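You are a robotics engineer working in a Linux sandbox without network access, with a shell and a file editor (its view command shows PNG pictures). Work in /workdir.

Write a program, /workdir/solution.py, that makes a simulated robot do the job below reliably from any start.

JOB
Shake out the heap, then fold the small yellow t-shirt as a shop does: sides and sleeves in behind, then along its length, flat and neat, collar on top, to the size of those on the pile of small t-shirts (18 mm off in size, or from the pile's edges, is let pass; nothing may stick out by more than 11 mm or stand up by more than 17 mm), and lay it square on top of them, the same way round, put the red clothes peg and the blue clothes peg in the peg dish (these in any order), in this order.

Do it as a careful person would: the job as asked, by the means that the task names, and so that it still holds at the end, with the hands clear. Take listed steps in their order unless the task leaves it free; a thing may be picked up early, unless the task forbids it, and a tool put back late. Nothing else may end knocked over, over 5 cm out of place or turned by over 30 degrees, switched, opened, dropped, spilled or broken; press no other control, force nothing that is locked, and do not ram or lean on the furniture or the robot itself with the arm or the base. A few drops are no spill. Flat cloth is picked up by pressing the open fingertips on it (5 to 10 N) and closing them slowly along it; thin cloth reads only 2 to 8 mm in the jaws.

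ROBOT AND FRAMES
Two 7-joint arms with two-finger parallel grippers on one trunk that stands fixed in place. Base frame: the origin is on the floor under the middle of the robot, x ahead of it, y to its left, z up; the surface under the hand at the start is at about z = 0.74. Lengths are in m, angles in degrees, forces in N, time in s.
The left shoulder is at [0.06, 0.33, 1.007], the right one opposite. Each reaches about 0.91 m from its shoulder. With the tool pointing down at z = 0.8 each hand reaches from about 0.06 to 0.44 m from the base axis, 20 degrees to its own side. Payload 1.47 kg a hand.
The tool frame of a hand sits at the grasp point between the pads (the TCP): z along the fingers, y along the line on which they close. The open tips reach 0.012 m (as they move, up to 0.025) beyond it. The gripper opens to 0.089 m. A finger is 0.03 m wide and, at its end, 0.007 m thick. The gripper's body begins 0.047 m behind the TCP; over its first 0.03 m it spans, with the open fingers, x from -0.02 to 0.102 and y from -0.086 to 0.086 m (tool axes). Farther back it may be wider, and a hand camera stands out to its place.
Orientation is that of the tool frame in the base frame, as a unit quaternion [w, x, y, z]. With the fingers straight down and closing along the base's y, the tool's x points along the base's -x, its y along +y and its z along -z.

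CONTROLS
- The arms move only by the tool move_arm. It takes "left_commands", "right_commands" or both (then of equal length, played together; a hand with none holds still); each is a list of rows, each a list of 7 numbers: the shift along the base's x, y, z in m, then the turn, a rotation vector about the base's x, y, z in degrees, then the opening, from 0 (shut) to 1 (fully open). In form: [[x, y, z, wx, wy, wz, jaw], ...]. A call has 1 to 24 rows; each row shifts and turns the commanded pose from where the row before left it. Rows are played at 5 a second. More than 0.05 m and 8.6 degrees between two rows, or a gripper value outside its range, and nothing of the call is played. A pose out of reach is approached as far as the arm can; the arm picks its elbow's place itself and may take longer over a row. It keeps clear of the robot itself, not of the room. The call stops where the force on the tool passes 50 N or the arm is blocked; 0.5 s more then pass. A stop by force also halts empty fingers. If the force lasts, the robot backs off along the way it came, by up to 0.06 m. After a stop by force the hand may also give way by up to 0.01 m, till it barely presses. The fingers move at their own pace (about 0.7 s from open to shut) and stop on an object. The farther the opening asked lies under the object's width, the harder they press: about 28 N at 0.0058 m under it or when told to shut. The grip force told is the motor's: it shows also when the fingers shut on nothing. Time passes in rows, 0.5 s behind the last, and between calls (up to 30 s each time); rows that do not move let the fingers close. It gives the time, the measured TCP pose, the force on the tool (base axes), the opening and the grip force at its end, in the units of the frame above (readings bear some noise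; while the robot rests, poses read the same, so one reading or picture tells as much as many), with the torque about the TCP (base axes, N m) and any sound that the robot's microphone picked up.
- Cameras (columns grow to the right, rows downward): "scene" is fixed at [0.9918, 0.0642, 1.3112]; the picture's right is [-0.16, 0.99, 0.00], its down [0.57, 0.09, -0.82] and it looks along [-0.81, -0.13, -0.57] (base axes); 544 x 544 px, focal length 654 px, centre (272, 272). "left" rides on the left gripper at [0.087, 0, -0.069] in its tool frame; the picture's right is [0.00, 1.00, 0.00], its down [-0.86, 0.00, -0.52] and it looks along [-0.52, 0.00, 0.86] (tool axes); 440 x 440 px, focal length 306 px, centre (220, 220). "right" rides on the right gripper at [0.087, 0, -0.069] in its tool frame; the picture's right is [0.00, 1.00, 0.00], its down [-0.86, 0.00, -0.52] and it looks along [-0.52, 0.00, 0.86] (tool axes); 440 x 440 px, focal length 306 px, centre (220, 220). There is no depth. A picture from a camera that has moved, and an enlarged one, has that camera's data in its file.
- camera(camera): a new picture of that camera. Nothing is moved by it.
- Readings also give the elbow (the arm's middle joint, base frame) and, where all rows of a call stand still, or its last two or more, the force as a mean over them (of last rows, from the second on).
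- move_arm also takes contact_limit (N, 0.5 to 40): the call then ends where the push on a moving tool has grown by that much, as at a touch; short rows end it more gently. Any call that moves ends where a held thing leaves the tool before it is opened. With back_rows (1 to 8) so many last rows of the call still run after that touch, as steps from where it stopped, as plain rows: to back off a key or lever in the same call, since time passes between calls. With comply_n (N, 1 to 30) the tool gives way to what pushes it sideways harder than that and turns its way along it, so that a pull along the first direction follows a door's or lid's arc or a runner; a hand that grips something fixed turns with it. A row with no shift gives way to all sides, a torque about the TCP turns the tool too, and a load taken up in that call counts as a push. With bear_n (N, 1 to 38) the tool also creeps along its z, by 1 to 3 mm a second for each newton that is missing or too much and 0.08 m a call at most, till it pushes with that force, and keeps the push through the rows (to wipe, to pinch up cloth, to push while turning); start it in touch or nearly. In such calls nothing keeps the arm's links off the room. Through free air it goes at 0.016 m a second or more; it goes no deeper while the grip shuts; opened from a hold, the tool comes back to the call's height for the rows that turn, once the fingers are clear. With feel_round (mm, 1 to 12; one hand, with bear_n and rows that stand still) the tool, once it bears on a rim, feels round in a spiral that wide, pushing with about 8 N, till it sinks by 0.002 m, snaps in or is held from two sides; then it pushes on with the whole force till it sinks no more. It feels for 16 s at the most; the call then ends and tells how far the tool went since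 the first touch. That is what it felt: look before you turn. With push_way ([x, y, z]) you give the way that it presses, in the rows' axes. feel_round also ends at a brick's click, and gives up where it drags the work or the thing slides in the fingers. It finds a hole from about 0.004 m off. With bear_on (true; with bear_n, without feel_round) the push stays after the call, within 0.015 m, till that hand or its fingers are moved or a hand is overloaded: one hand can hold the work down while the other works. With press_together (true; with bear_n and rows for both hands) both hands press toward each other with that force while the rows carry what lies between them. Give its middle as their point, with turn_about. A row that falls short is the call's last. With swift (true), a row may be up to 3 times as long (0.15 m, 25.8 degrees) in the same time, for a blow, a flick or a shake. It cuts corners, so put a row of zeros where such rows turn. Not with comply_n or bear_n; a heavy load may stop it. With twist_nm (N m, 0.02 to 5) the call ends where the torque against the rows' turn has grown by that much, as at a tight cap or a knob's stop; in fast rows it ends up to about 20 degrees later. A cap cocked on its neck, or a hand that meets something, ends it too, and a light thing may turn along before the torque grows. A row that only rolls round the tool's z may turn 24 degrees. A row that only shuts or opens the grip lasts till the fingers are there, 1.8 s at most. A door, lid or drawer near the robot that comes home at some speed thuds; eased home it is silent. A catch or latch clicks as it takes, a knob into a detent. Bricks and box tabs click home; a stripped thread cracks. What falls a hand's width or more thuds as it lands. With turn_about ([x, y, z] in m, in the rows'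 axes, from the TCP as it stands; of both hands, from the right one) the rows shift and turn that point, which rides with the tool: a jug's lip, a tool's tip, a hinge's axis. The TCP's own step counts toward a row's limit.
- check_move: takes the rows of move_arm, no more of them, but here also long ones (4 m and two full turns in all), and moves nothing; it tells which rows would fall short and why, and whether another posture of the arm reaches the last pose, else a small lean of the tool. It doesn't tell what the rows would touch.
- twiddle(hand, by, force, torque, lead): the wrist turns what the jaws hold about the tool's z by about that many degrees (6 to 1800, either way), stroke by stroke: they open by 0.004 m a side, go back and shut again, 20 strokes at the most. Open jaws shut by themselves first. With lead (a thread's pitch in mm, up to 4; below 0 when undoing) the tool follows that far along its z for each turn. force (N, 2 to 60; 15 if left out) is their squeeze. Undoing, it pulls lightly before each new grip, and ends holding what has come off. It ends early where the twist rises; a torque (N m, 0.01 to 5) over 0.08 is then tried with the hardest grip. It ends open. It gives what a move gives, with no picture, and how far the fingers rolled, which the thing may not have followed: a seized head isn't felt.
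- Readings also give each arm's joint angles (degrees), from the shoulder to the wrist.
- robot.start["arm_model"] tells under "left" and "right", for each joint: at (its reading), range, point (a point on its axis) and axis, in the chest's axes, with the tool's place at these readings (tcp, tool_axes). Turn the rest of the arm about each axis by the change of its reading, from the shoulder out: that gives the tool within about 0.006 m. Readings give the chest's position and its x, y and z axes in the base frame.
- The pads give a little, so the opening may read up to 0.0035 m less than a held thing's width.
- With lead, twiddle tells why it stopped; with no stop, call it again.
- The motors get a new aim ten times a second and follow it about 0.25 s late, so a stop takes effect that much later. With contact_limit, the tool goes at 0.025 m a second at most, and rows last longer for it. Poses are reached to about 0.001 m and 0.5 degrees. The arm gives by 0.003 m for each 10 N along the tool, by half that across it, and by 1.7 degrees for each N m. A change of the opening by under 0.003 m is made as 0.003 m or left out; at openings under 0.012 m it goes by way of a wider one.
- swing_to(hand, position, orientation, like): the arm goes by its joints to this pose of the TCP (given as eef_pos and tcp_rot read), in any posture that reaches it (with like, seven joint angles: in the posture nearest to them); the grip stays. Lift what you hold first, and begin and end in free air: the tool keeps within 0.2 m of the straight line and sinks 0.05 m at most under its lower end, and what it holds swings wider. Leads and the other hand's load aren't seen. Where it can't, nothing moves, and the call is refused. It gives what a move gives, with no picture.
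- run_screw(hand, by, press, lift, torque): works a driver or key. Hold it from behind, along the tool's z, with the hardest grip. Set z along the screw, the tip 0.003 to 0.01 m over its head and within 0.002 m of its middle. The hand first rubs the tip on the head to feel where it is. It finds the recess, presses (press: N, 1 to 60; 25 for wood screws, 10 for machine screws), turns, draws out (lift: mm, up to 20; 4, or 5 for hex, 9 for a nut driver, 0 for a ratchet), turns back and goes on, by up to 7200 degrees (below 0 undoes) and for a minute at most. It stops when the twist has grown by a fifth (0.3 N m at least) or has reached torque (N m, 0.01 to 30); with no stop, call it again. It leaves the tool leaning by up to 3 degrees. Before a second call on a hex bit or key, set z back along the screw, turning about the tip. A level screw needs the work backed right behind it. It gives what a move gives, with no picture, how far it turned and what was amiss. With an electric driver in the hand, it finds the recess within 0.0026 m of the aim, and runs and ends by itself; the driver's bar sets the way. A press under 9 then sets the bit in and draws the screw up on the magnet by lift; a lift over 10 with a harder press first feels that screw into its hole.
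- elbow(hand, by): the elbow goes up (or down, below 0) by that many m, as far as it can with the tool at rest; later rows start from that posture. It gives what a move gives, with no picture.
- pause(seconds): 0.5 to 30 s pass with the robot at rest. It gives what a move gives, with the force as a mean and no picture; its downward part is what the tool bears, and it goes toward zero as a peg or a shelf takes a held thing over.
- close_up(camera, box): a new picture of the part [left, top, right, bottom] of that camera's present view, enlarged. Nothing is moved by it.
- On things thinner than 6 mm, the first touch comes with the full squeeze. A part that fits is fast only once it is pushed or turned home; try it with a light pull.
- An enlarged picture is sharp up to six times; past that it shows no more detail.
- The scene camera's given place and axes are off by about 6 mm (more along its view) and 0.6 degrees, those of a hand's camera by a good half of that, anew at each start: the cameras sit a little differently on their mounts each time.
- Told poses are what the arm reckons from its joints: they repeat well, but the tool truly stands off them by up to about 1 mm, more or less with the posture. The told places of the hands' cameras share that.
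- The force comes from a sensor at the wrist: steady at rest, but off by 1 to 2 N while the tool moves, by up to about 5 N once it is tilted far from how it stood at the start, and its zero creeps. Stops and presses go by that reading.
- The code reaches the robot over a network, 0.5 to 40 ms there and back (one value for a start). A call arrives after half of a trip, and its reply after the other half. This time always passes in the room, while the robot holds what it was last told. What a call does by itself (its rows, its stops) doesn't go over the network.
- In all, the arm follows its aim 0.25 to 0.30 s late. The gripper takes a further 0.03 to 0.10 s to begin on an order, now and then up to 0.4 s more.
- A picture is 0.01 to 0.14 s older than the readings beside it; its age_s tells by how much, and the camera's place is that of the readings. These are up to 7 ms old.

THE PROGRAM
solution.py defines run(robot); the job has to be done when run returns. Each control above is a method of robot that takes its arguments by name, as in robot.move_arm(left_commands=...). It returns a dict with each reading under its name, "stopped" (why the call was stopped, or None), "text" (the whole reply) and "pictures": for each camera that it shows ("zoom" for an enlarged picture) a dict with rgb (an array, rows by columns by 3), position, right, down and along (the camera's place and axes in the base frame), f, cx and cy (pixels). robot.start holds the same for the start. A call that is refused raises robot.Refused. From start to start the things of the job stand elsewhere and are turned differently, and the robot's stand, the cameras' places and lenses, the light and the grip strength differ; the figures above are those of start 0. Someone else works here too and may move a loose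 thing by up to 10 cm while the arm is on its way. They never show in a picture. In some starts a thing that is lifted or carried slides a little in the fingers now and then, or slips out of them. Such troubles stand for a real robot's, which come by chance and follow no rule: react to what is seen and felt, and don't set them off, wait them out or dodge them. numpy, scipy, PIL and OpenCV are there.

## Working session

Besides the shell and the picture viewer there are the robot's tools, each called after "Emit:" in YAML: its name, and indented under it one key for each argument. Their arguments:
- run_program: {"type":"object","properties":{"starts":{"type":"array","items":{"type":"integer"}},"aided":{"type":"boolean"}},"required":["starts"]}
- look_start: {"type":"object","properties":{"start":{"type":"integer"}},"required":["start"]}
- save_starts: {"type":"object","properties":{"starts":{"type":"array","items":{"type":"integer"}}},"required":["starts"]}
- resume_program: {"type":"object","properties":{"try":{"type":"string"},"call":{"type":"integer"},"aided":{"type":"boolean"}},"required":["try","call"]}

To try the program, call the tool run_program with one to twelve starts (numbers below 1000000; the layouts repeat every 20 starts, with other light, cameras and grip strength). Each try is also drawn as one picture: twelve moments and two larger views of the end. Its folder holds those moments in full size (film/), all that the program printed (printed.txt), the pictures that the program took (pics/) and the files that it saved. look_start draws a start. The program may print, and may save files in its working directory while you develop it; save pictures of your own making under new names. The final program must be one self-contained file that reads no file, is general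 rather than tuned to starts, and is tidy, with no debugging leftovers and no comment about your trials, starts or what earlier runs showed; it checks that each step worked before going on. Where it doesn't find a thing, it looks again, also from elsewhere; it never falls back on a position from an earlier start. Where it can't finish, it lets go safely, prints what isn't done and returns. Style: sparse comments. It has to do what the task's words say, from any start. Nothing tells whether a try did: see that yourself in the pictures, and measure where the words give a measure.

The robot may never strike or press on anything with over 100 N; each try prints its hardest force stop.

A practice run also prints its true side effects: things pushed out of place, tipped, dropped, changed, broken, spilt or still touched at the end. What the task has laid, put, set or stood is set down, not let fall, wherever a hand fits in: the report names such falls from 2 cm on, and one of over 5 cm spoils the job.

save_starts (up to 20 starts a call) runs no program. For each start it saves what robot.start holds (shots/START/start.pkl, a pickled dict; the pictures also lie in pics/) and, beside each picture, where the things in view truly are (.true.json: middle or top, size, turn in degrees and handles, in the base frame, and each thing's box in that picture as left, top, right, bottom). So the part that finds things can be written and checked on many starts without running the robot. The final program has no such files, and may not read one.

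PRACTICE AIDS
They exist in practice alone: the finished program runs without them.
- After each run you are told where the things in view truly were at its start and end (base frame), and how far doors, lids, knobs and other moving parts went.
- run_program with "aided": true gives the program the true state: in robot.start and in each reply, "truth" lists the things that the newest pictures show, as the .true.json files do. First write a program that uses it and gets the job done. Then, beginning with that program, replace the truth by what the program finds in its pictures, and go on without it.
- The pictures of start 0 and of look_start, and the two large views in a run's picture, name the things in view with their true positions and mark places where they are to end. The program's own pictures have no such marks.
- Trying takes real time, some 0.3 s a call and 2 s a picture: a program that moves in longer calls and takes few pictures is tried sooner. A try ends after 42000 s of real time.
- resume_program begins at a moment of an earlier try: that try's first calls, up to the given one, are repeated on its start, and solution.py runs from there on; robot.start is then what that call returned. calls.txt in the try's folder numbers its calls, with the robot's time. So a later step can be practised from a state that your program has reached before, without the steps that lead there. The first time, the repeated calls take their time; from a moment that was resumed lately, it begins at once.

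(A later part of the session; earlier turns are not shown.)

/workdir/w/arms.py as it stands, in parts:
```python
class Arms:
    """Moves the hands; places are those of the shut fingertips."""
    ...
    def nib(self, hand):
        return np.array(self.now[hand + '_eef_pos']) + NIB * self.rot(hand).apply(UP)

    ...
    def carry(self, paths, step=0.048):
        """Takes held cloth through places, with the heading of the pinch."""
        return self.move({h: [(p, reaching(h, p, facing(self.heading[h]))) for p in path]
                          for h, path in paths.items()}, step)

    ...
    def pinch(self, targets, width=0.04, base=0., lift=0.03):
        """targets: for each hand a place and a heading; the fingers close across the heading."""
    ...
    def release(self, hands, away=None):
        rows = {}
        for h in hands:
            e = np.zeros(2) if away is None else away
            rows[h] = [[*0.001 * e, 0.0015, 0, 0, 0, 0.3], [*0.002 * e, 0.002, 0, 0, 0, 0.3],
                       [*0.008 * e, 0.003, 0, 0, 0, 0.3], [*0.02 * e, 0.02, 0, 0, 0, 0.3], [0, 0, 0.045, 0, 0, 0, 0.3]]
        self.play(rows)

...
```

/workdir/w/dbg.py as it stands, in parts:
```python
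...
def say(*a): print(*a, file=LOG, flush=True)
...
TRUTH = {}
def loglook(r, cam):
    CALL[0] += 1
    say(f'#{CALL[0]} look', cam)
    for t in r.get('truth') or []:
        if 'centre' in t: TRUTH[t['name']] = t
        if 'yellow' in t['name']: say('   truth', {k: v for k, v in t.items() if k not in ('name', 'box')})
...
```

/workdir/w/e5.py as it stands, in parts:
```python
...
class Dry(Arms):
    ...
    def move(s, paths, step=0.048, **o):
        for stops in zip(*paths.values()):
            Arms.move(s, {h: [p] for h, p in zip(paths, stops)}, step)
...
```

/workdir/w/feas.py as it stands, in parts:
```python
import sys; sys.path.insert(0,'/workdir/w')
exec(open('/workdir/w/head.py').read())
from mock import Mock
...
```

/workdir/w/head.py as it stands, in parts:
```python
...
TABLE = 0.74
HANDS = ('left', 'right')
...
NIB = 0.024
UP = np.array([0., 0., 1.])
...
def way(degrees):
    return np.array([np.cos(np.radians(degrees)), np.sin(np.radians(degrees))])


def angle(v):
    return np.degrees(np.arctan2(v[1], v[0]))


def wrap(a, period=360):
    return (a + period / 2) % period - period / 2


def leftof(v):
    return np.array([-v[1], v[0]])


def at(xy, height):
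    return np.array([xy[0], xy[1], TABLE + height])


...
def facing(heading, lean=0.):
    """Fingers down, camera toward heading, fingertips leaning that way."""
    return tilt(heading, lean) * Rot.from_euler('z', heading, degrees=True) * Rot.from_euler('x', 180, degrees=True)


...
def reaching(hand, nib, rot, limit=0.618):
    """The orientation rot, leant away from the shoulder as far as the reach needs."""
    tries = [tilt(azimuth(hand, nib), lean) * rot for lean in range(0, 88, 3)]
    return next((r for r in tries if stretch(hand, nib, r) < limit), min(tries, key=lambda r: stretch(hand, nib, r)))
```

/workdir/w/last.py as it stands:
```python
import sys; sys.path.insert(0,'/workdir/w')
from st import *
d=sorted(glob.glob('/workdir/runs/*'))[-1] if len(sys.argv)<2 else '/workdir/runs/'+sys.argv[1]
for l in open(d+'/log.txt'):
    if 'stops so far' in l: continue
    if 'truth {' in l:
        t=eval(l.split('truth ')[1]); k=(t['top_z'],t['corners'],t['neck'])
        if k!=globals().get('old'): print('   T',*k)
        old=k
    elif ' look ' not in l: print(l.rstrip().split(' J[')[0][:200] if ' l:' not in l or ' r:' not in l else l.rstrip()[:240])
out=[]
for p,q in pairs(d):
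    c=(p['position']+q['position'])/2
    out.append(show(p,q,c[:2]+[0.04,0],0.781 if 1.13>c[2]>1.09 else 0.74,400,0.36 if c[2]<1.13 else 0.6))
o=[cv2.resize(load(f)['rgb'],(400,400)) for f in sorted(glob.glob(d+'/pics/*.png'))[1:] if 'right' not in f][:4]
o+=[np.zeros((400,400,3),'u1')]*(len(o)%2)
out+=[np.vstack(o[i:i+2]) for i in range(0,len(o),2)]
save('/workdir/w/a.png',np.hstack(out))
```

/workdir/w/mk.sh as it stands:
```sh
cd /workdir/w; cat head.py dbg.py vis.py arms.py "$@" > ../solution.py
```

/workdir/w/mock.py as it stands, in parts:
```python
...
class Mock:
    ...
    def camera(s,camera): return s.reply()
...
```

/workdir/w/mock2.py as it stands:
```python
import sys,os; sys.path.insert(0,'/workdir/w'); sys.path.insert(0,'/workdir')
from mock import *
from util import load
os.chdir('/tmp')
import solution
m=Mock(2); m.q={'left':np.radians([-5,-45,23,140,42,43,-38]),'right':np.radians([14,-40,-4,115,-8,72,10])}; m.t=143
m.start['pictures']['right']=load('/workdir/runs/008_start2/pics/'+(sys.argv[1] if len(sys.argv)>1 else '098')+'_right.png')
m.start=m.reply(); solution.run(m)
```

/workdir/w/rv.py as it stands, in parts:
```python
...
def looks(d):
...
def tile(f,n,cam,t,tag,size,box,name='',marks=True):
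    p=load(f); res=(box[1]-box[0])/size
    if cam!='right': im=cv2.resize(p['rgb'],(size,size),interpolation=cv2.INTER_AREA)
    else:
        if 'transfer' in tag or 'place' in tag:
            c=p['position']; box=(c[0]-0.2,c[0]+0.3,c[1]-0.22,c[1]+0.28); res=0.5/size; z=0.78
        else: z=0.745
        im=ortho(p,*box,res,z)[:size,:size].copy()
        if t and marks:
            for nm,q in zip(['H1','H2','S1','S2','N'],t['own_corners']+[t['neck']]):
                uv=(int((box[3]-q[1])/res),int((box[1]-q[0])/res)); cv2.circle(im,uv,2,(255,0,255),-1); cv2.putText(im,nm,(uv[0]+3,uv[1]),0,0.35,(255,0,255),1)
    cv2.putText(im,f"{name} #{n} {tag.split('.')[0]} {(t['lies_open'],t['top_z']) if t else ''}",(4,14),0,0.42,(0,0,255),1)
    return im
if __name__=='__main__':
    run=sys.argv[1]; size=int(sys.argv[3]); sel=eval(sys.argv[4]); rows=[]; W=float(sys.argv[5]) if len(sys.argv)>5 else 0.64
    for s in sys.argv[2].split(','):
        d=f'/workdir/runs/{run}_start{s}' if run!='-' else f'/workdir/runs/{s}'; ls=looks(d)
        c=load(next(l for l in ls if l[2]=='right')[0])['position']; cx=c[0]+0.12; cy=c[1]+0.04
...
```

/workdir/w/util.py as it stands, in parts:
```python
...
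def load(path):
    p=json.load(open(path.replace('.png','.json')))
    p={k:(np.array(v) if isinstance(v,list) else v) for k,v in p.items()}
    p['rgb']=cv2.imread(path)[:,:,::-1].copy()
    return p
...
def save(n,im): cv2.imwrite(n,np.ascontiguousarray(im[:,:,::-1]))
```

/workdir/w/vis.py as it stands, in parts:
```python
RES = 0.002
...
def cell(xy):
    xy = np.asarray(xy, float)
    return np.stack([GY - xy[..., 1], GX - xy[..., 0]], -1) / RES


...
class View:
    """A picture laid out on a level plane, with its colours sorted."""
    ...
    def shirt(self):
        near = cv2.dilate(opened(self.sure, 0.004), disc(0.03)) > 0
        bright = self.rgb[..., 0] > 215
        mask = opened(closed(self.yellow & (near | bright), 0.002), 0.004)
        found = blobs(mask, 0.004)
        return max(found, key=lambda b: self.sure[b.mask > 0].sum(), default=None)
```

View /workdir/w/a.png

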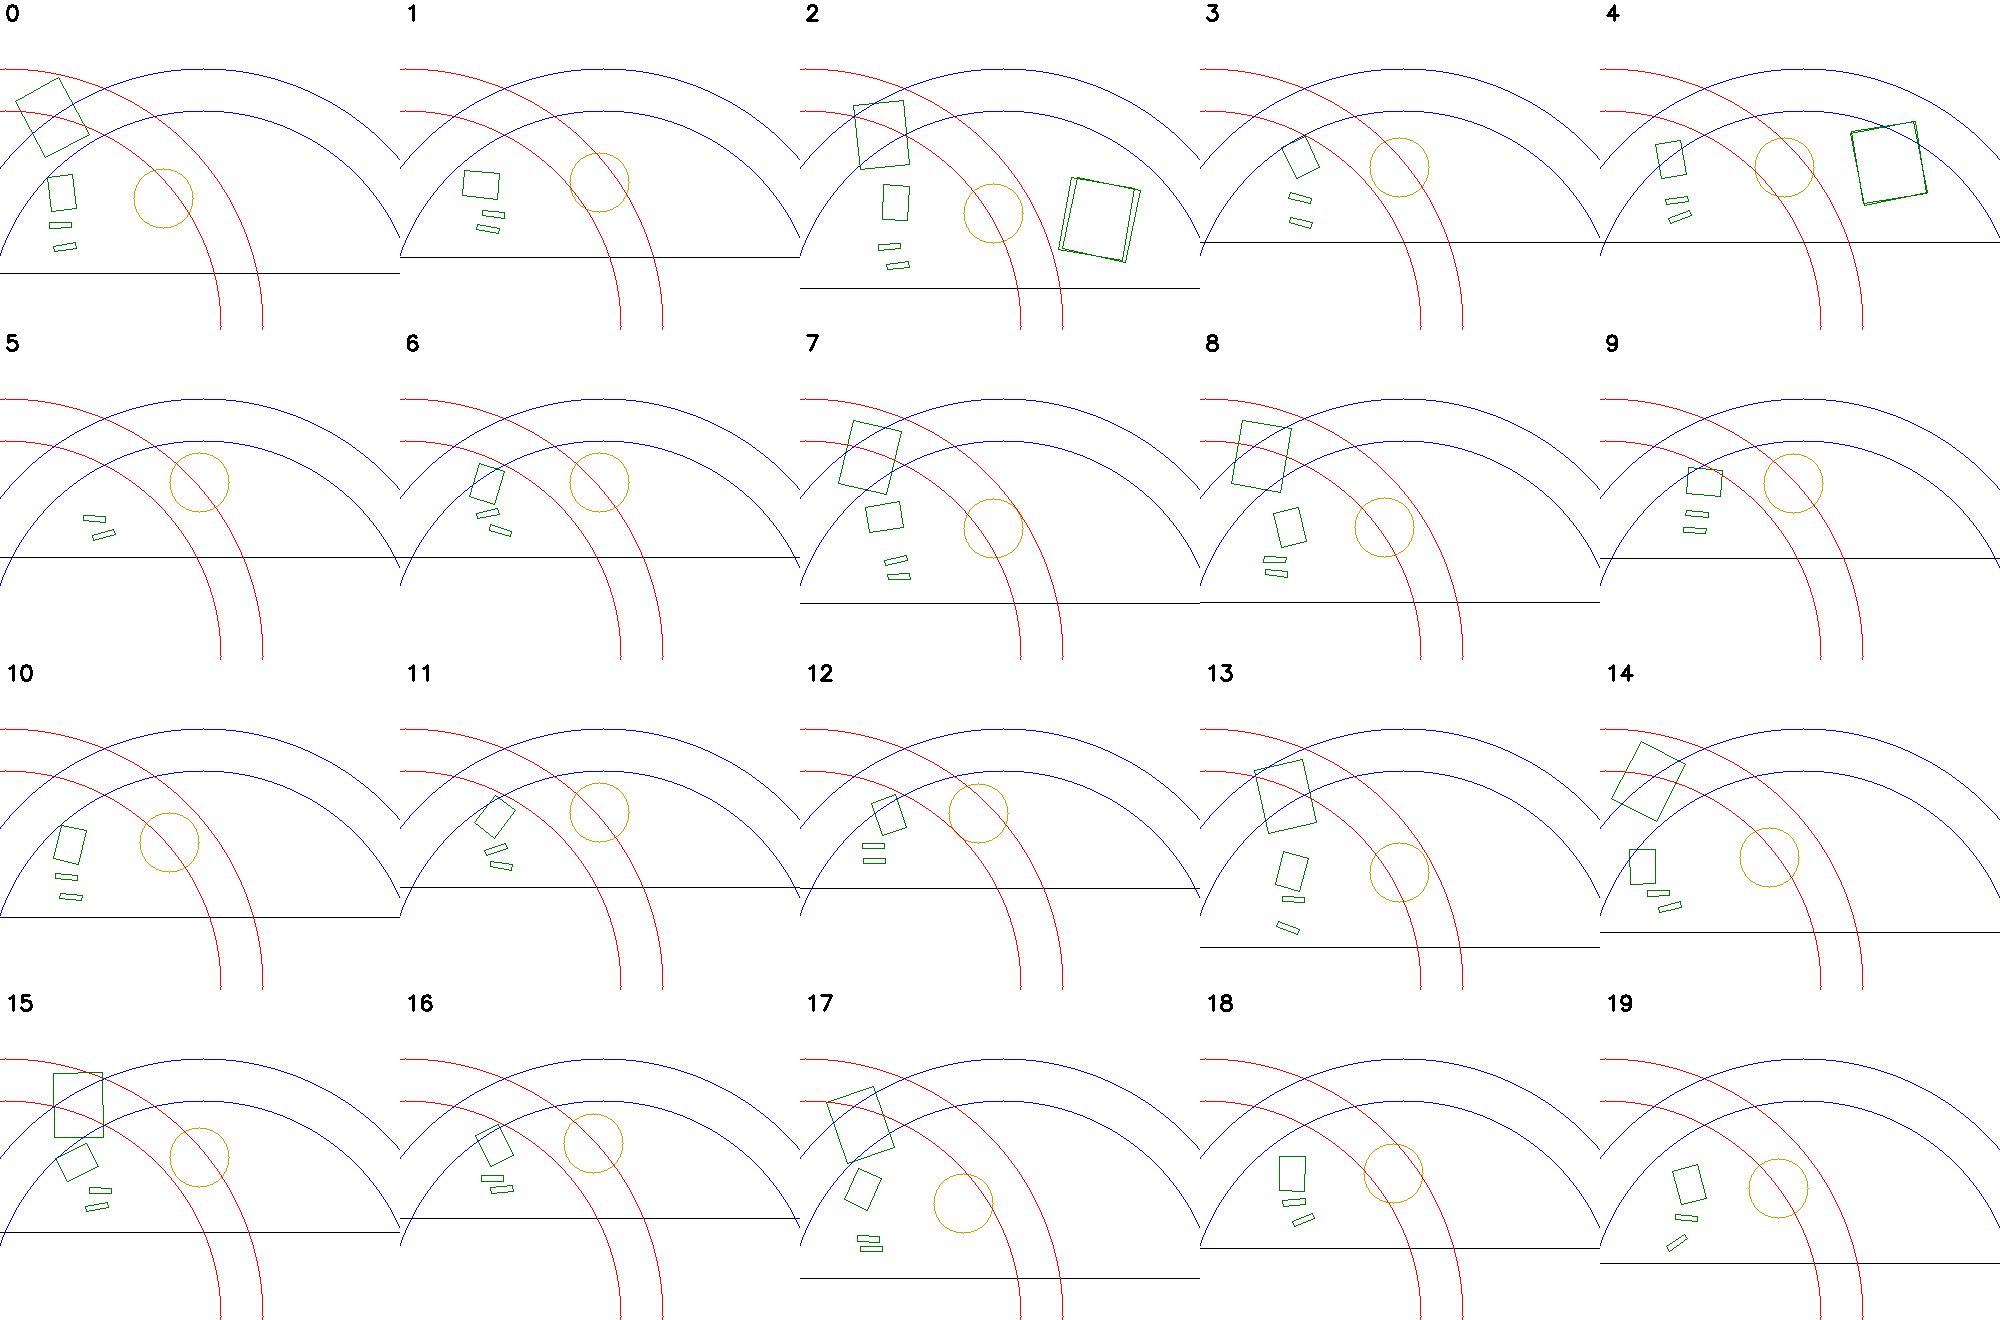

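```bash
cd /workdir; cat > w/e12.py <<'EOF'
WIG = 0.0012
def frame(blob, guess):
    t = np.roll(blob.edge, -6, 0) - np.roll(blob.edge, 6, 0)
    a = np.arctan2(t[:, 1], t[:, 0]); m = np.angle(np.exp(4j * a).sum()) / 4
    for _ in range(3):
        d = wrap(a - m, np.pi / 2); m += np.mean(d[abs(d) < 0.25])
    u = way(guess + wrap(np.degrees(m) - guess, 90)); v = leftof(u)
    A, B = (blob.edge - blob.centre) @ u, (blob.edge - blob.centre) @ v
    lo, hi = np.median(A[(A < 0) & (abs(B) < 0.08)]), np.percentile(A[(A > 0) & (abs(B) < 0.09)], 75)
    r, l = np.median(B[(B < 0) & (abs(A) < 0.08)]), np.median(B[(B > 0) & (abs(A) < 0.08)])
    c = blob.centre + (lo + hi) / 2 * u + (r + l) / 2 * v
    say('frame', c, angle(u), hi - lo, l - r)
    return c, u, hi - lo, l - r
class X:
    def __init__(s, robot):
        s.robot = robot; s.a = Arms(robot); loglook(robot.start, 'start'); say('clock', time.time())
        s.pc = np.array([0.421, -0.639]); s.pu = way(-10); s.pv = leftof(s.pu)
    def look(s, cam='right'):
        r = s.robot.camera(camera=cam); loglook(r, cam); return r['pictures'][cam]
    def stereo(s, c, z=0.):
        R = facing(0, 31.3); cam = R.apply([0.087, 0, -0.069 - NIB])
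        s.a.move({'right': [(at(c + [-0.03, -0.06], 0.33 + z) - cam, R, 1.)]}, 0.11); p = s.look()
        s.a.move({'right': [(at(c + [-0.03, 0.06], 0.33 + z) - cam, R, 1.)]}, 0.11); p = s.look()
        s.blob = View(p, TABLE + 0.016 + z).shirt()
    def go(s, stops, step=0.03):
        s.a.move({'right': [(p, reaching('right', p, facing(h))) for p, h in stops]}, step)
    def slide(s, c, h, stops, force=3.5):
        a = s.a
        a.move({'right': [(at(c, 0.10), facing(h), 1.)]}, 0.1)
        a.move({'right': [(at(c, 0.05), facing(h)), (at(c, 0.015), facing(h)), (at(c, 0.002), facing(h)), (at(c, -0.003), facing(h))]})
        z = a.nib('right')[2] - TABLE
        a.move({'right': [(at(p, z), facing(t)) for p, t in stops]}, 0.045, bear_n=force)
        a.move({'right': [(a.nib('right') + 0.02 * UP,), (a.nib('right') + 0.065 * UP,)]})
    def over(s, c, u, L, H=0.09):
        a = s.a; pu = s.pu; h = angle(pu) - 90
        f = c - (L / 2 - 0.012) * u
        a.pinch({'right': (f, angle(u) - 90)}, 0.04, lift=0.015)
        Q = lambda x, z: (at(s.pc + x * pu, z), h)
        s.go([(at(f + 0.005 * pu, 0.05), h), (at(f + 0.008 * pu, H), h), Q(0.06, H), Q(-0.02, H), Q(-0.095, H - 0.005), Q(-0.112, 0.056)], 0.04)
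        a.release(['right'], -pu)
        s.stereo(s.pc - 0.02 * pu, 0.04)
    def flip(s, f, u, L):
        a = s.a; v = leftof(u); pts = {'left': 0.072, 'right': -0.072}
        a.pinch({h: (f + 0.012 * u + l * v, angle(u) + (90 if h == 'left' else -90)) for h, l in pts.items()}, lift=0.015)
        o = f - 0.06 * u
        go = lambda stops, step: a.carry({h: [at(o + x * u + l * v, z) for x, z in stops] for h, l in pts.items()}, step)
        go([(0.02, 0.10), (-0.03, 0.19), (-0.03, L + 0.02)], 0.045); s.look('scene')
        go([(0.02, L + 0.005), (0.11, L - 0.05), (0.2, 0.11), (L, 0.04), (L + 0.01, 0.018)], 0.04)
        a.release(HANDS, u)
        return o + (L / 2 + 0.01) * u

def run(robot):
    x = X(robot); a = x.a
    a.move({'right': [(np.array([0.5, -0.3, 0.95]), facing(-80), 0.5)], 'left': [(np.array([0.5, -0.08, 0.97]), facing(60), 0.5)]}, 0.1)
    c = x.flip(np.array([0.503, -0.214]), way(0), 0.255)
    a.move({'left': [(np.array([0.56, 0.0, 1.0]), facing(40)), (np.array([0.56, 0.13, 1.0]), facing(-20), 1.)]}, 0.1)
    x.stereo(c); c, u, L, W = frame(x.blob, 180)
    turn = wrap(angle(x.pu) - angle(u)); turn = turn if turn < 0 else turn - 360
    x.slide(c, 80, [(c + np.array([0.04, -0.02]) * k, 80 + turn * k) for k in (0.5, 1)])
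    x.stereo(c + [0.04, -0.02]); c, u, L, W = frame(x.blob, angle(x.pu))
    d = angle(x.pu) - angle(u); goal = x.pc + (0.122 + 0.04 + 0.06) * x.pu
    x.slide(c - (L / 2 - 0.06) * u, -10, [(goal + 0.03 * x.pu + 0.24 * x.pv, -10 + d), (goal + 0.015 * x.pu + 0.04 * x.pv, -10 + d), (goal, -10 + d)])
    x.stereo(goal + [0.03, 0]); c, u, L, W = frame(x.blob, angle(x.pu))
    x.over(c, u, L); frame(x.blob, angle(x.pu))
    say(TRUTH.get('small folded green t-shirt'))
EOF
sh w/mk.sh e12.py; timeout 120 python3 w/mock2.py; grep -v "truth\|look" /tmp/log.txt | cut -c1-250
```

```text
clock 1798503635.267079
#2 [144.7s/0] run r:[ 0.5   -0.3    0.974] F[0. 0. 0.] w0.0445 J[ -5  -6   8 122   1  64  83] l:[ 0.5   -0.08   0.994] F[0. 0. 0.] w0.0445 J[-94 -45 110  76  41  87  80] 
#3 [145.6s/0] flip.pinch l:[ 0.515 -0.142  0.836] F[0. 0. 0.] w0.04 J[-98 -63 117  71  55  76 111] r:[ 0.515 -0.286  0.836] F[0. 0. 0.] w0.04 J[ -4   9   9 130  -2  41  97] 
     > gap 0.144
#4 [146.7s/0] flip.pinch l:[ 0.515 -0.142  0.766] F[0. 0. 0.] w0.04 J[-99 -68 120  73  59  70 110] r:[ 0.515 -0.286  0.766] F[0. 0. 0.] w0.04 J[ -3  18   8 131  -5  31  99] 
     > gap 0.144
#5 [149.2s/0] flip.pinch l:[ 0.515 -0.142  0.779] F[0. 0. 0.] w0.004 J[-99 -67 119  73  58  71 110] r:[ 0.515 -0.286  0.779] F[0. 0. 0.] w0.004 J[ -3  16   9 131  -4  32  99] 
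     > gap 0.144
#6 [151.3s/0] flip.<lambda>.carry l:[ 0.413 -0.142  1.039] F[0. 0. 0.] w0.004 J[-82 -44 103  72  43  94 120] r:[ 0.413 -0.286  1.039] F[0. 0. 0.] w0.004 J[ -3 -24   9 128   4  76  94] 
     > gap 0.144
#8 [154.4s/0] flip.<lambda>.carry l:[ 0.699 -0.136  0.779] F[0. 0. 0.] w0.004 J[-117  -77  124   57   71   46   99] r:[ 0.708 -0.286  0.782] F[0. 0. 0.] w0.004 J[-2 47  8 79 -7 54 98] 
     > gap 0.166
#9 [155.9s/0] flip.release l:[ 0.73  -0.136  0.851] F[0. 0. 0.] w0.0267 J[-126  -76  121   41   67   56  106] r:[ 0.739 -0.286  0.853] F[0. 0. 0.] w0.0267 J[-1 50  8 62 -6 68 97] 
     > gap 0.166
#10 [158.0s/0] run l:[0.56  0.13  1.024] F[0. 0. 0.] w0.089 J[-103  -25  111   92   24   80  -15] 
#11 [159.5s/0] stereo r:[ 0.512 -0.274  0.966] F[0. 0. 0.] w0.089 J[  0 -20   7 150  -5  19  13] 
#13 [160.4s/0] stereo r:[ 0.512 -0.154  0.966] F[0. 0. 0.] w0.089 J[ -4 -14  27 142 -16  22  37] 
frame [ 0.627 -0.206] -177.7404089737899 0.2603769070693166 0.21197932237575728
#15 [161.9s/0] slide r:[ 0.627 -0.206  0.864] F[0. 0. 0.] w0.089 J[ -1  28  16  98  -9  55 -62] 
#16 [163.4s/0] slide r:[ 0.627 -0.206  0.761] F[0. 0. 0.] w0.089 J[  1  38  13 101 -12  43 -60] 
#17 [168.7s/0] slide r:[ 0.667 -0.226  0.761] F[0. 0. 0.] w0.089 J[ 29  46 -24  90  23  49 108] 
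#18 [169.6s/0] slide r:[ 0.667 -0.226  0.826] F[0. 0. 0.] w0.089 J[ 30  40 -27  89  20  56 110] 
#19 [171.3s/0] stereo r:[ 0.599 -0.285  0.966] F[0. 0. 0.] w0.089 J[ 35  -3 -30 133 -12  19  15] 
#21 [172.2s/0] stereo r:[ 0.599 -0.166  0.966] F[0. 0. 0.] w0.089 J[ 40   2 -22 127 -22  23  37] 
frame [ 0.629 -0.205] 2.2595910262101384 0.25835137132487673 0.21197932237575728
#23 [173.1s/0] slide r:[ 0.56  -0.208  0.864] F[0. 0. 0.] w0.089 J[ 34  17 -21 115   8  50  18] 
#24 [174.6s/0] slide r:[ 0.56  -0.208  0.761] F[0. 0. 0.] w0.089 J[ 31  28 -18 118  14  36  14] 
#25 [177.7s/0] slide r:[ 0.64  -0.677  0.761] F[0. 0. 0.] w0.089 J[-18  57 -21  67  21  59 -19] 
#26 [178.6s/0] slide r:[ 0.639 -0.677  0.826] F[0. 0. 0.] w0.089 J[-18  52 -22  66  19  65 -18] 
#27 [179.5s/0] stereo r:[ 0.601 -0.737  0.966] F[0. 0. 0.] w0.089 J[-33  26 -11  92  37  44 -65] 
#29 [180.4s/0] stereo r:[ 0.601 -0.618  0.966] F[0. 0. 0.] w0.089 J[-22  12 -10 112  34  33 -56] 
frame [ 0.629 -0.205] 2.2595910262101384 0.25835137132487673 0.21197932237575728
#31 [182.1s/0] over.pinch r:[ 0.512 -0.21   0.836] F[0. 0. 0.] w0.04 J[ 14  11   1 127   0  42 103] 
#32 [183.2s/0] over.pinch r:[ 0.512 -0.21   0.766] F[0. 0. 0.] w0.04 J[ 14  20   1 129   0  31 103] 
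#33 [185.7s/0] over.pinch r:[ 0.512 -0.21   0.779] F[0. 0. 0.] w0.004 J[ 14  18   1 129   0  33 103] 
#34 [190.2s/0] over.go r:[ 0.311 -0.619  0.82 ] F[0. 0. 0.] w0.004 J[-20  -2 -29 146  -1  35  52] 
#35 [191.7s/0] over.release r:[ 0.28  -0.614  0.892] F[0. 0. 0.] w0.0267 J[-24 -17 -28 146 -11  50  56] 
#36 [193.4s/0] over.stereo r:[ 0.333 -0.695  1.006] F[0. 0. 0.] w0.089 J[  9 -37 -64 133 -11  46 -49] 
#38 [194.3s/0] over.stereo r:[ 0.333 -0.576  1.006] F[0. 0. 0.] w0.089 J[ -7 -50 -42 152 -13  45 -36] 
frame [ 0.618 -0.212] 2.2648502854078316 0.24087952612317926 0.19791311655922916
{'name': 'small folded green t-shirt', 'centre': [0.421, -0.639, 0.771], 'size': [0.215, 0.244, 0.021], 'yaw': -100.0, 'tilt': 0, 'foot_top_z': [0.761, 0.781], 'box': [0, 26, 40, 199]}
```

Emit:
resume_program:
  try: "008_start2"
  call: 78
  aided: true

```text
start 2: the program ran to its end; ended at 204 s after 38 calls; force stops 0; side effects: none; picture: runs/017_start2/film.png
truly, at the start (base frame, m): small yellow t-shirt middle [0.437, -0.296, 0.776], its own corners (two of the hem, then the upper outer ends) [[0.354, -0.287, 0.742], [0.445, -0.27, 0.742], [0.455, -0.398, 0.741], [0.38, -0.223, 0.741]], the middle of its top edge [0.533, -0.36, 0.742], 17% lying open; red clothes peg middle [0.264, 0.023, 0.745], turned -83.0 degrees; peg dish top [0.474, 0.031, 0.744], turned -93.0 degrees; blue clothes peg middle [0.327, 0.051, 0.745], turned -86.0 degrees; peg dish middle [0.474, 0.031, 0.754], turned -93.0 degrees; small folded green t-shirt middle [0.421, -0.639, 0.771], turned -100.0 degrees; small folded blue t-shirt middle [0.418, -0.654, 0.75], turned -102.0 degrees; small linen hamper middle [0.7, 0.077, 0.785], turned -84.0 degrees
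truly, at the end (base frame, m): small yellow t-shirt middle [0.44, -0.637, 0.791], its own corners (two of the hem, then the upper outer ends) [[0.508, -0.602, 0.786], [0.454, -0.706, 0.794], [0.503, -0.722, 0.783], [0.529, -0.642, 0.773]], the middle of its top edge [0.562, -0.655, 0.742], 31% lying open; red clothes peg middle [0.264, 0.023, 0.745], turned -83.0 degrees; peg dish top [0.474, 0.031, 0.744], turned -93.0 degrees; blue clothes peg middle [0.327, 0.051, 0.745], turned -86.0 degrees; small folded green t-shirt middle [0.402, -0.638, 0.771], turned -102.0 degrees; small folded blue t-shirt middle [0.417, -0.654, 0.75], turned -103.0 degrees; small linen hamper middle [0.695, 0.096, 0.785], turned -83.0 degrees; peg dish middle [0.474, 0.031, 0.754], turned -93.0 degrees; red patch lead middle [0.556, -0.85, 0.743]
```

```bash
cd /workdir; python3 w/last.py
```

```text
   T 0.781 [[0.765, -0.315, 0.748], [0.757, -0.116, 0.755], [0.508, -0.111, 0.759], [0.532, -0.309, 0.754]] [0.77, -0.222, 0.742]
clock 1798503678.4407809
#2 [146.4s/10] run r:[ 0.498 -0.3    0.975] F[ 0.2  0.4 -0.1] w0.0443 J[ -4  -6   8 123   1  63  83] l:[ 0.5   -0.079  0.993] F[ 0.  -0.1 -0.1] w0.0441 J[-92 -47 107  76  44  88  79]
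#3 [147.7s/14] flip.pinch l:[ 0.515 -0.142  0.836] F[ 0.  -0.5  0.1] w0.0397 J[-98 -65 113  71  58  78 110] r:[ 0.515 -0.285  0.836] F[0.3 0.4 0.3] w0.0397 J[ -3   9   8 129  -2  42  97]
#4 [148.9s/39] flip.pinch l:[ 0.517 -0.142  0.771] F[0.6 0.2 6.9] w0.0403 J[-98 -70 116  73  62  72 109] r:[ 0.519 -0.287  0.771] F[ 1.6 -0.4  8.2] w0.0407 J[ -2  18   7 132  -5  30  99]
#5 [151.4s/136] flip.pinch l:[ 0.515 -0.141  0.781] F[ 0.4 -0.2 -0.4] w0.0076 J[-97 -69 116  73  62  73 109] r:[ 0.515 -0.286  0.781] F[0.3 0.3 0.1] w0.0036 J[ -2  16   7 132  -4  32  98]
#6 [154.4s/236] flip.<lambda>.carry l:[ 0.413 -0.142  1.039] F[ 0.2 -0.2 -0.6] w0.0076 J[-82 -47 100  72  47  96 119] r:[ 0.415 -0.286  1.038] F[ 0.   0.4 -0.3] w0.0036 J[ -2 -24   7 128   3  75  94]
   T 1.035 [[0.459, -0.28, 0.85], [0.462, -0.101, 0.88], [0.403, -0.109, 0.861], [0.378, -0.32, 0.767]] [0.4, -0.223, 0.745]
#8 [157.7s/340] flip.<lambda>.carry l:[ 0.699 -0.137  0.781] F[-0.1 -0.6  1.3] w0.0071 J[-116  -78  122   56   74   47   98] r:[ 0.707 -0.285  0.782] F[-0.4 -0.2  0.6] w0.0036 J[ 0 47  5 79 -4 54 97]
#9 [159.2s/383] flip.release l:[ 0.73  -0.135  0.849] F[ 0.7 -0.3 -1.5] w0.026 J[-126  -78  118   40   70   57  106] r:[ 0.738 -0.286  0.853] F[ 0.  -0.3 -0.6] w0.0265 J[ 1 50  5 62 -4 68 96]
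#10 [161.4s/398] run l:[0.559 0.129 1.026] F[0.4 0.4 0.6] w0.0888
#11 [163.0s/402] stereo r:[ 0.512 -0.273  0.967] F[-0.4  0.4  0.8] w0.0888
   T 0.784 [[0.714, -0.305, 0.75], [0.745, -0.119, 0.757], [0.473, -0.101, 0.745], [0.461, -0.321, 0.741]] [0.45, -0.213, 0.742]
#13 [164.0s/407] stereo r:[ 0.512 -0.154  0.965] F[ 0.4 -0.1  0.3] w0.0888
frame [ 0.594 -0.208] 177.3929217927668 0.3006429659936735 0.21055070254538674
#15 [166.5s/413] slide r:[ 0.593 -0.207  0.865] F[0.1 0.1 0.2] w0.0888
#16 [168.0s/429] slide r:[ 0.594 -0.208  0.762] F[0.  0.6 2. ] w0.0888
#17 [173.4s/552] slide r:[ 0.634 -0.228  0.76 ] F[-0.9 -0.5  3. ] w0.0888
#18 [175.1s/575] slide r:[ 0.634 -0.228  0.823] F[0. 0. 0.] w0.0888
#19 [177.7s/580] stereo r:[ 0.566 -0.286  0.967] F[0.2 0.3 0.3] w0.0888
   T 0.784 [[0.77, -0.318, 0.747], [0.749, -0.1, 0.751], [0.496, -0.154, 0.755], [0.524, -0.345, 0.76]] [0.772, -0.207, 0.742]
#21 [179.4s/585] stereo r:[ 0.565 -0.171  0.965] F[-0.1  0.   0.2] w0.0888
frame [ 0.627 -0.222] 7.54849952160996 0.27958056799413133 0.2113816624319691
#23 [180.5s/588] slide r:[ 0.548 -0.231  0.864] F[0.5 0.6 0.7] w0.0888
#24 [182.0s/605] slide r:[ 0.547 -0.232  0.762] F[-0.3  0.3  3.5] w0.0888
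#25 [185.0s/684] slide r:[ 0.639 -0.679  0.762] F[0.7 0.9 2.9] w0.0888
#26 [186.7s/707] slide r:[ 0.639 -0.678  0.825] F[0.1 0.2 0.3] w0.0888
#27 [187.9s/710] stereo r:[ 0.602 -0.735  0.965] F[ 0.5  0.8 -0.7] w0.0888
   T 0.781 [[0.871, -0.751, 0.746], [0.844, -0.538, 0.751], [0.603, -0.591, 0.757], [0.584, -0.777, 0.758]] [0.873, -0.647, 0.742]
#29 [189.6s/715] stereo r:[ 0.601 -0.621  0.968] F[ 0.  -0.1  0.2] w0.0888
frame [ 0.719 -0.667] 7.05957287517898 0.28494411569755246 0.2045059427109997
#31 [191.4s/719] over.pinch r:[ 0.59  -0.684  0.834] F[-0.1  0.1 -0.1] w0.0403
#32 [192.6s/734] over.pinch r:[ 0.59  -0.683  0.769] F[0.7 0.4 2.6] w0.0403
#33 [195.9s/806] over.pinch r:[ 0.59  -0.682  0.781] F[0.2 0.2 0.2] w0.0044
#34 [199.3s/869] over.go r:[ 0.311 -0.62   0.821] F[ 0.9 -0.1  0.7] w0.0044
#35 [201.0s/898] over.release r:[ 0.28  -0.615  0.892] F[0.2 0.1 0.3] w0.0265
#36 [202.9s/903] over.stereo r:[ 0.333 -0.696  1.006] F[ 0.1  0.2 -0.1] w0.0888
   T 0.823 [[0.585, -0.547, 0.748], [0.336, -0.536, 0.79], [0.311, -0.715, 0.799], [0.548, -0.758, 0.758]] [0.562, -0.655, 0.742]
#38 [203.9s/907] over.stereo r:[ 0.333 -0.575  1.006] F[-0.3  0.   0.2] w0.0888
frame [ 0.423 -0.631] -2.7045553295344007 0.2545352017102993 0.19541217677070488
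{'name': 'small folded green t-shirt', 'centre': [0.402, -0.638, 0.771], 'size': [0.215, 0.244, 0.021], 'yaw': -102.0, 'tilt': 0, 'foot_top_z': [0.761, 0.781]}
```

View /workdir/w/a.png

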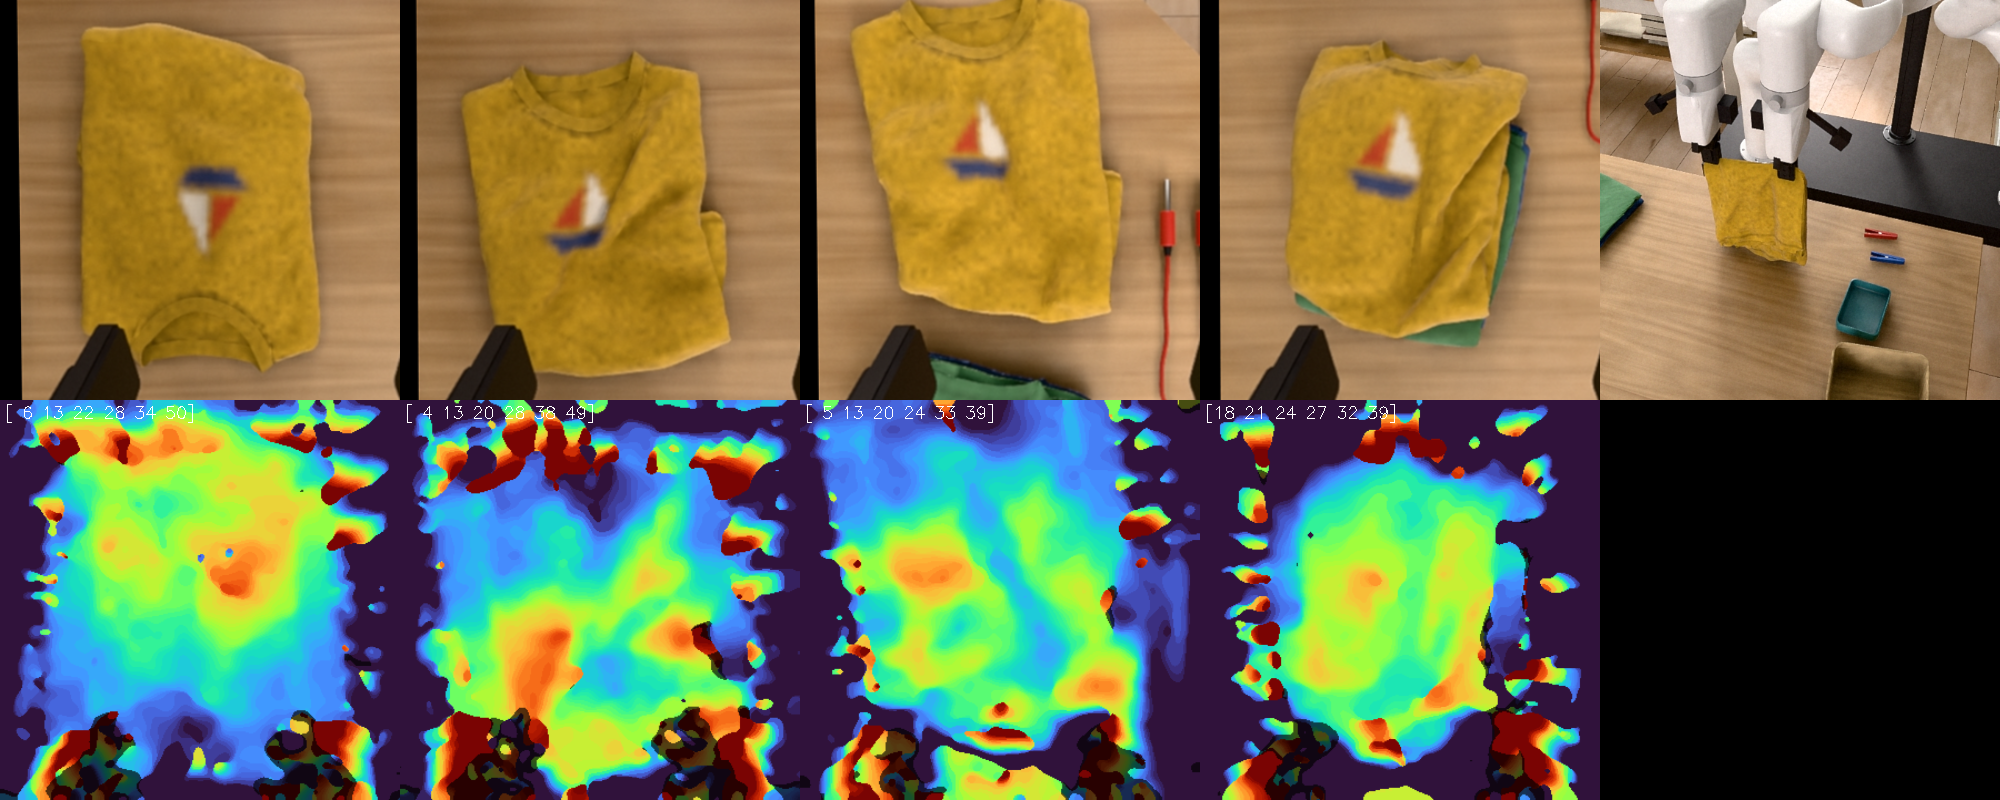

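```bash
cd /workdir; cat w/segt.py; cat > w/segt.py <<'EOF'
import sys; sys.path.insert(0,'/workdir/w')
from rv import *
exec(open('/workdir/w/head.py').read()); exec(open('/workdir/w/vis.py').read())
def crop(v,im,size=300,W=0.72):
    c=v.pic['position'][:2]+[0.12,0.04]; u0,v0=cell(c+W/2).astype(int); n=int(W/RES)
    return cv2.resize(np.pad(im,((200,200),(200,200),(0,0)))[v0+200:v0+200+n,u0+200:u0+200+n],(size,size),interpolation=cv2.INTER_AREA)
def sheet(ims,n,name='a'):
    ims=ims+[ims[0]*0]*(-len(ims)%n); save(f'/workdir/w/{name}.png',np.vstack([np.hstack(ims[i:i+n]) for i in range(0,len(ims),n)]))
def alls(pat):
    return [(os.path.basename(d),)+l for d in sorted(glob.glob('/workdir/runs/'+pat)) for l in looks(d) if l[2]=='right']
if __name__=='__main__':
    ims=[]
    for name,f,n,cam,t,tag in alls(sys.argv[1]):
        if not eval(sys.argv[2]): continue
        v=View(load(f)); b=v.shirt(); im=v.rgb.astype('u1')
        if b is not None: cv2.polylines(im,[cell(b.edge).round().astype(int)],True,(0,0,255),1)
        im=crop(v,im,320); cv2.putText(im,f'{name} {n}',(3,12),0,0.45,(255,0,0),1); ims.append(im)
    sheet(ims[:30],6)
EOF
python3 w/segt.py '008_*' "(name.endswith(('t0','t1','t9','t19','t4','t12')) and n<50) or (name.endswith(('t5','t7','t10')) and 20<n<35)"
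```

```text
import sys; sys.path.insert(0,'/workdir/w')
from util import *
from numpy.linalg import norm
import time
TABLE=0.74
exec(open('/workdir/w/vis.py').read())
fs=[]
for s in (0,1,2,4,5,7,8,10,12,14,17,19):
    l=sorted(glob.glob(f'runs/006_start{s}/pics/*_right.png')); fs+=[l[1],l[3]]
out=[]
for f in fs:
    t=time.time(); v=View(load(f)); b=v.shirt(); t=time.time()-t
    im=np.clip(v.rgb,0,255).astype('u1').copy()
    im[v.yellow&(b.mask==0)]=(255,0,0)
    cv2.polylines(im,[cell(b.edge).round().astype('i4')],True,(0,0,255),1)
    c=cell(b.centre).astype(int); im=cv2.getRectSubPix(im,(320,320),(float(c[0])-20,float(c[1])))
    out.append(cv2.resize(im,(260,260),interpolation=cv2.INTER_AREA))
print(t)
save('w/a.png',np.vstack([np.hstack(out[i:i+6]) for i in range(0,24,6)]))
```

View /workdir/w/a.png

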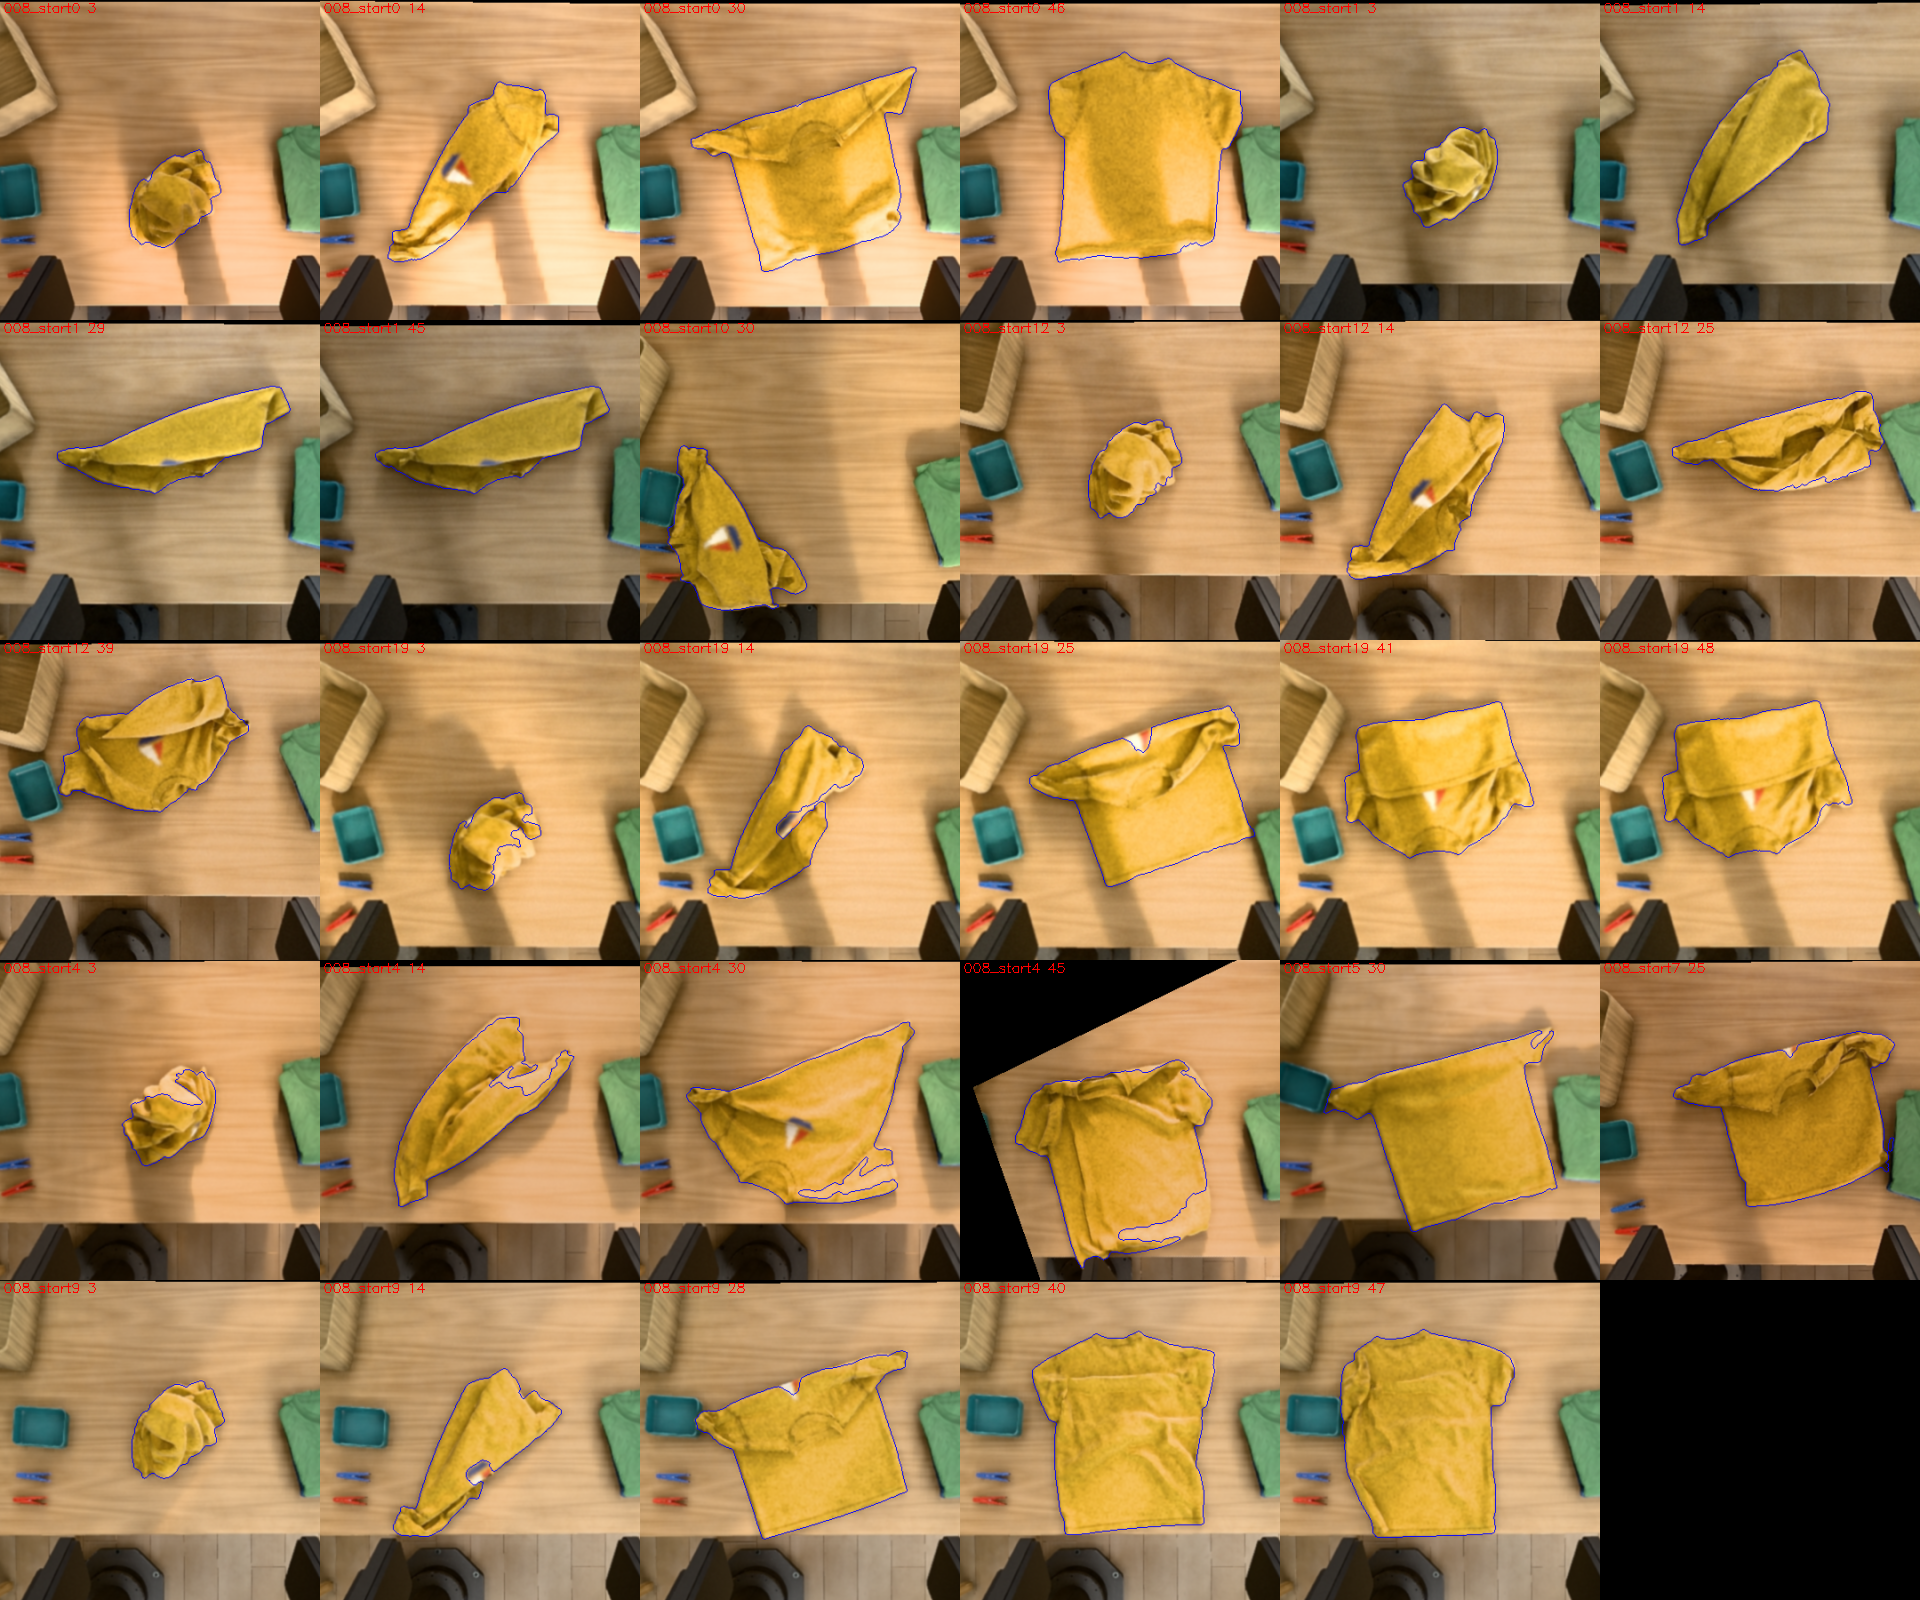

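```bash
cd /workdir; cat > /tmp/s.py <<'EOF'
import sys; sys.path.insert(0,'/workdir/w')
from segt import *
sel={('008_start4',3),('008_start4',14),('008_start4',30),('008_start19',3),('008_start12',25),('008_start0',30)}
rows=[]
for name,f,n,cam,t,tag in alls('008_*'):
    if (name,n) not in sel: continue
    v=View(load(f)); b=v.shirt(); c=cell(b.centre); W=140 if n==3 else 290
    cut=lambda im: cv2.resize(cv2.getRectSubPix(im.astype('f4'),(W,W),(float(c[0]),float(c[1]))),(330,330)).clip(0,255).astype('u1')
    cm=lambda x,lo,hi: cv2.applyColorMap(np.clip((x-lo)/(hi-lo)*255,0,255).astype('u1'),cv2.COLORMAP_TURBO)[...,::-1]
    rows.append(np.vstack([cut(v.rgb),cut(cm(v.hue,-0.15,0.25)),cut(cm(v.depth,-0.2,0.3)),cut(cm(v.rgb[...,1],100,240))]))
save('/workdir/w/a.png',np.hstack(rows))
EOF
python3 /tmp/s.py
```

```text
(no output)
```

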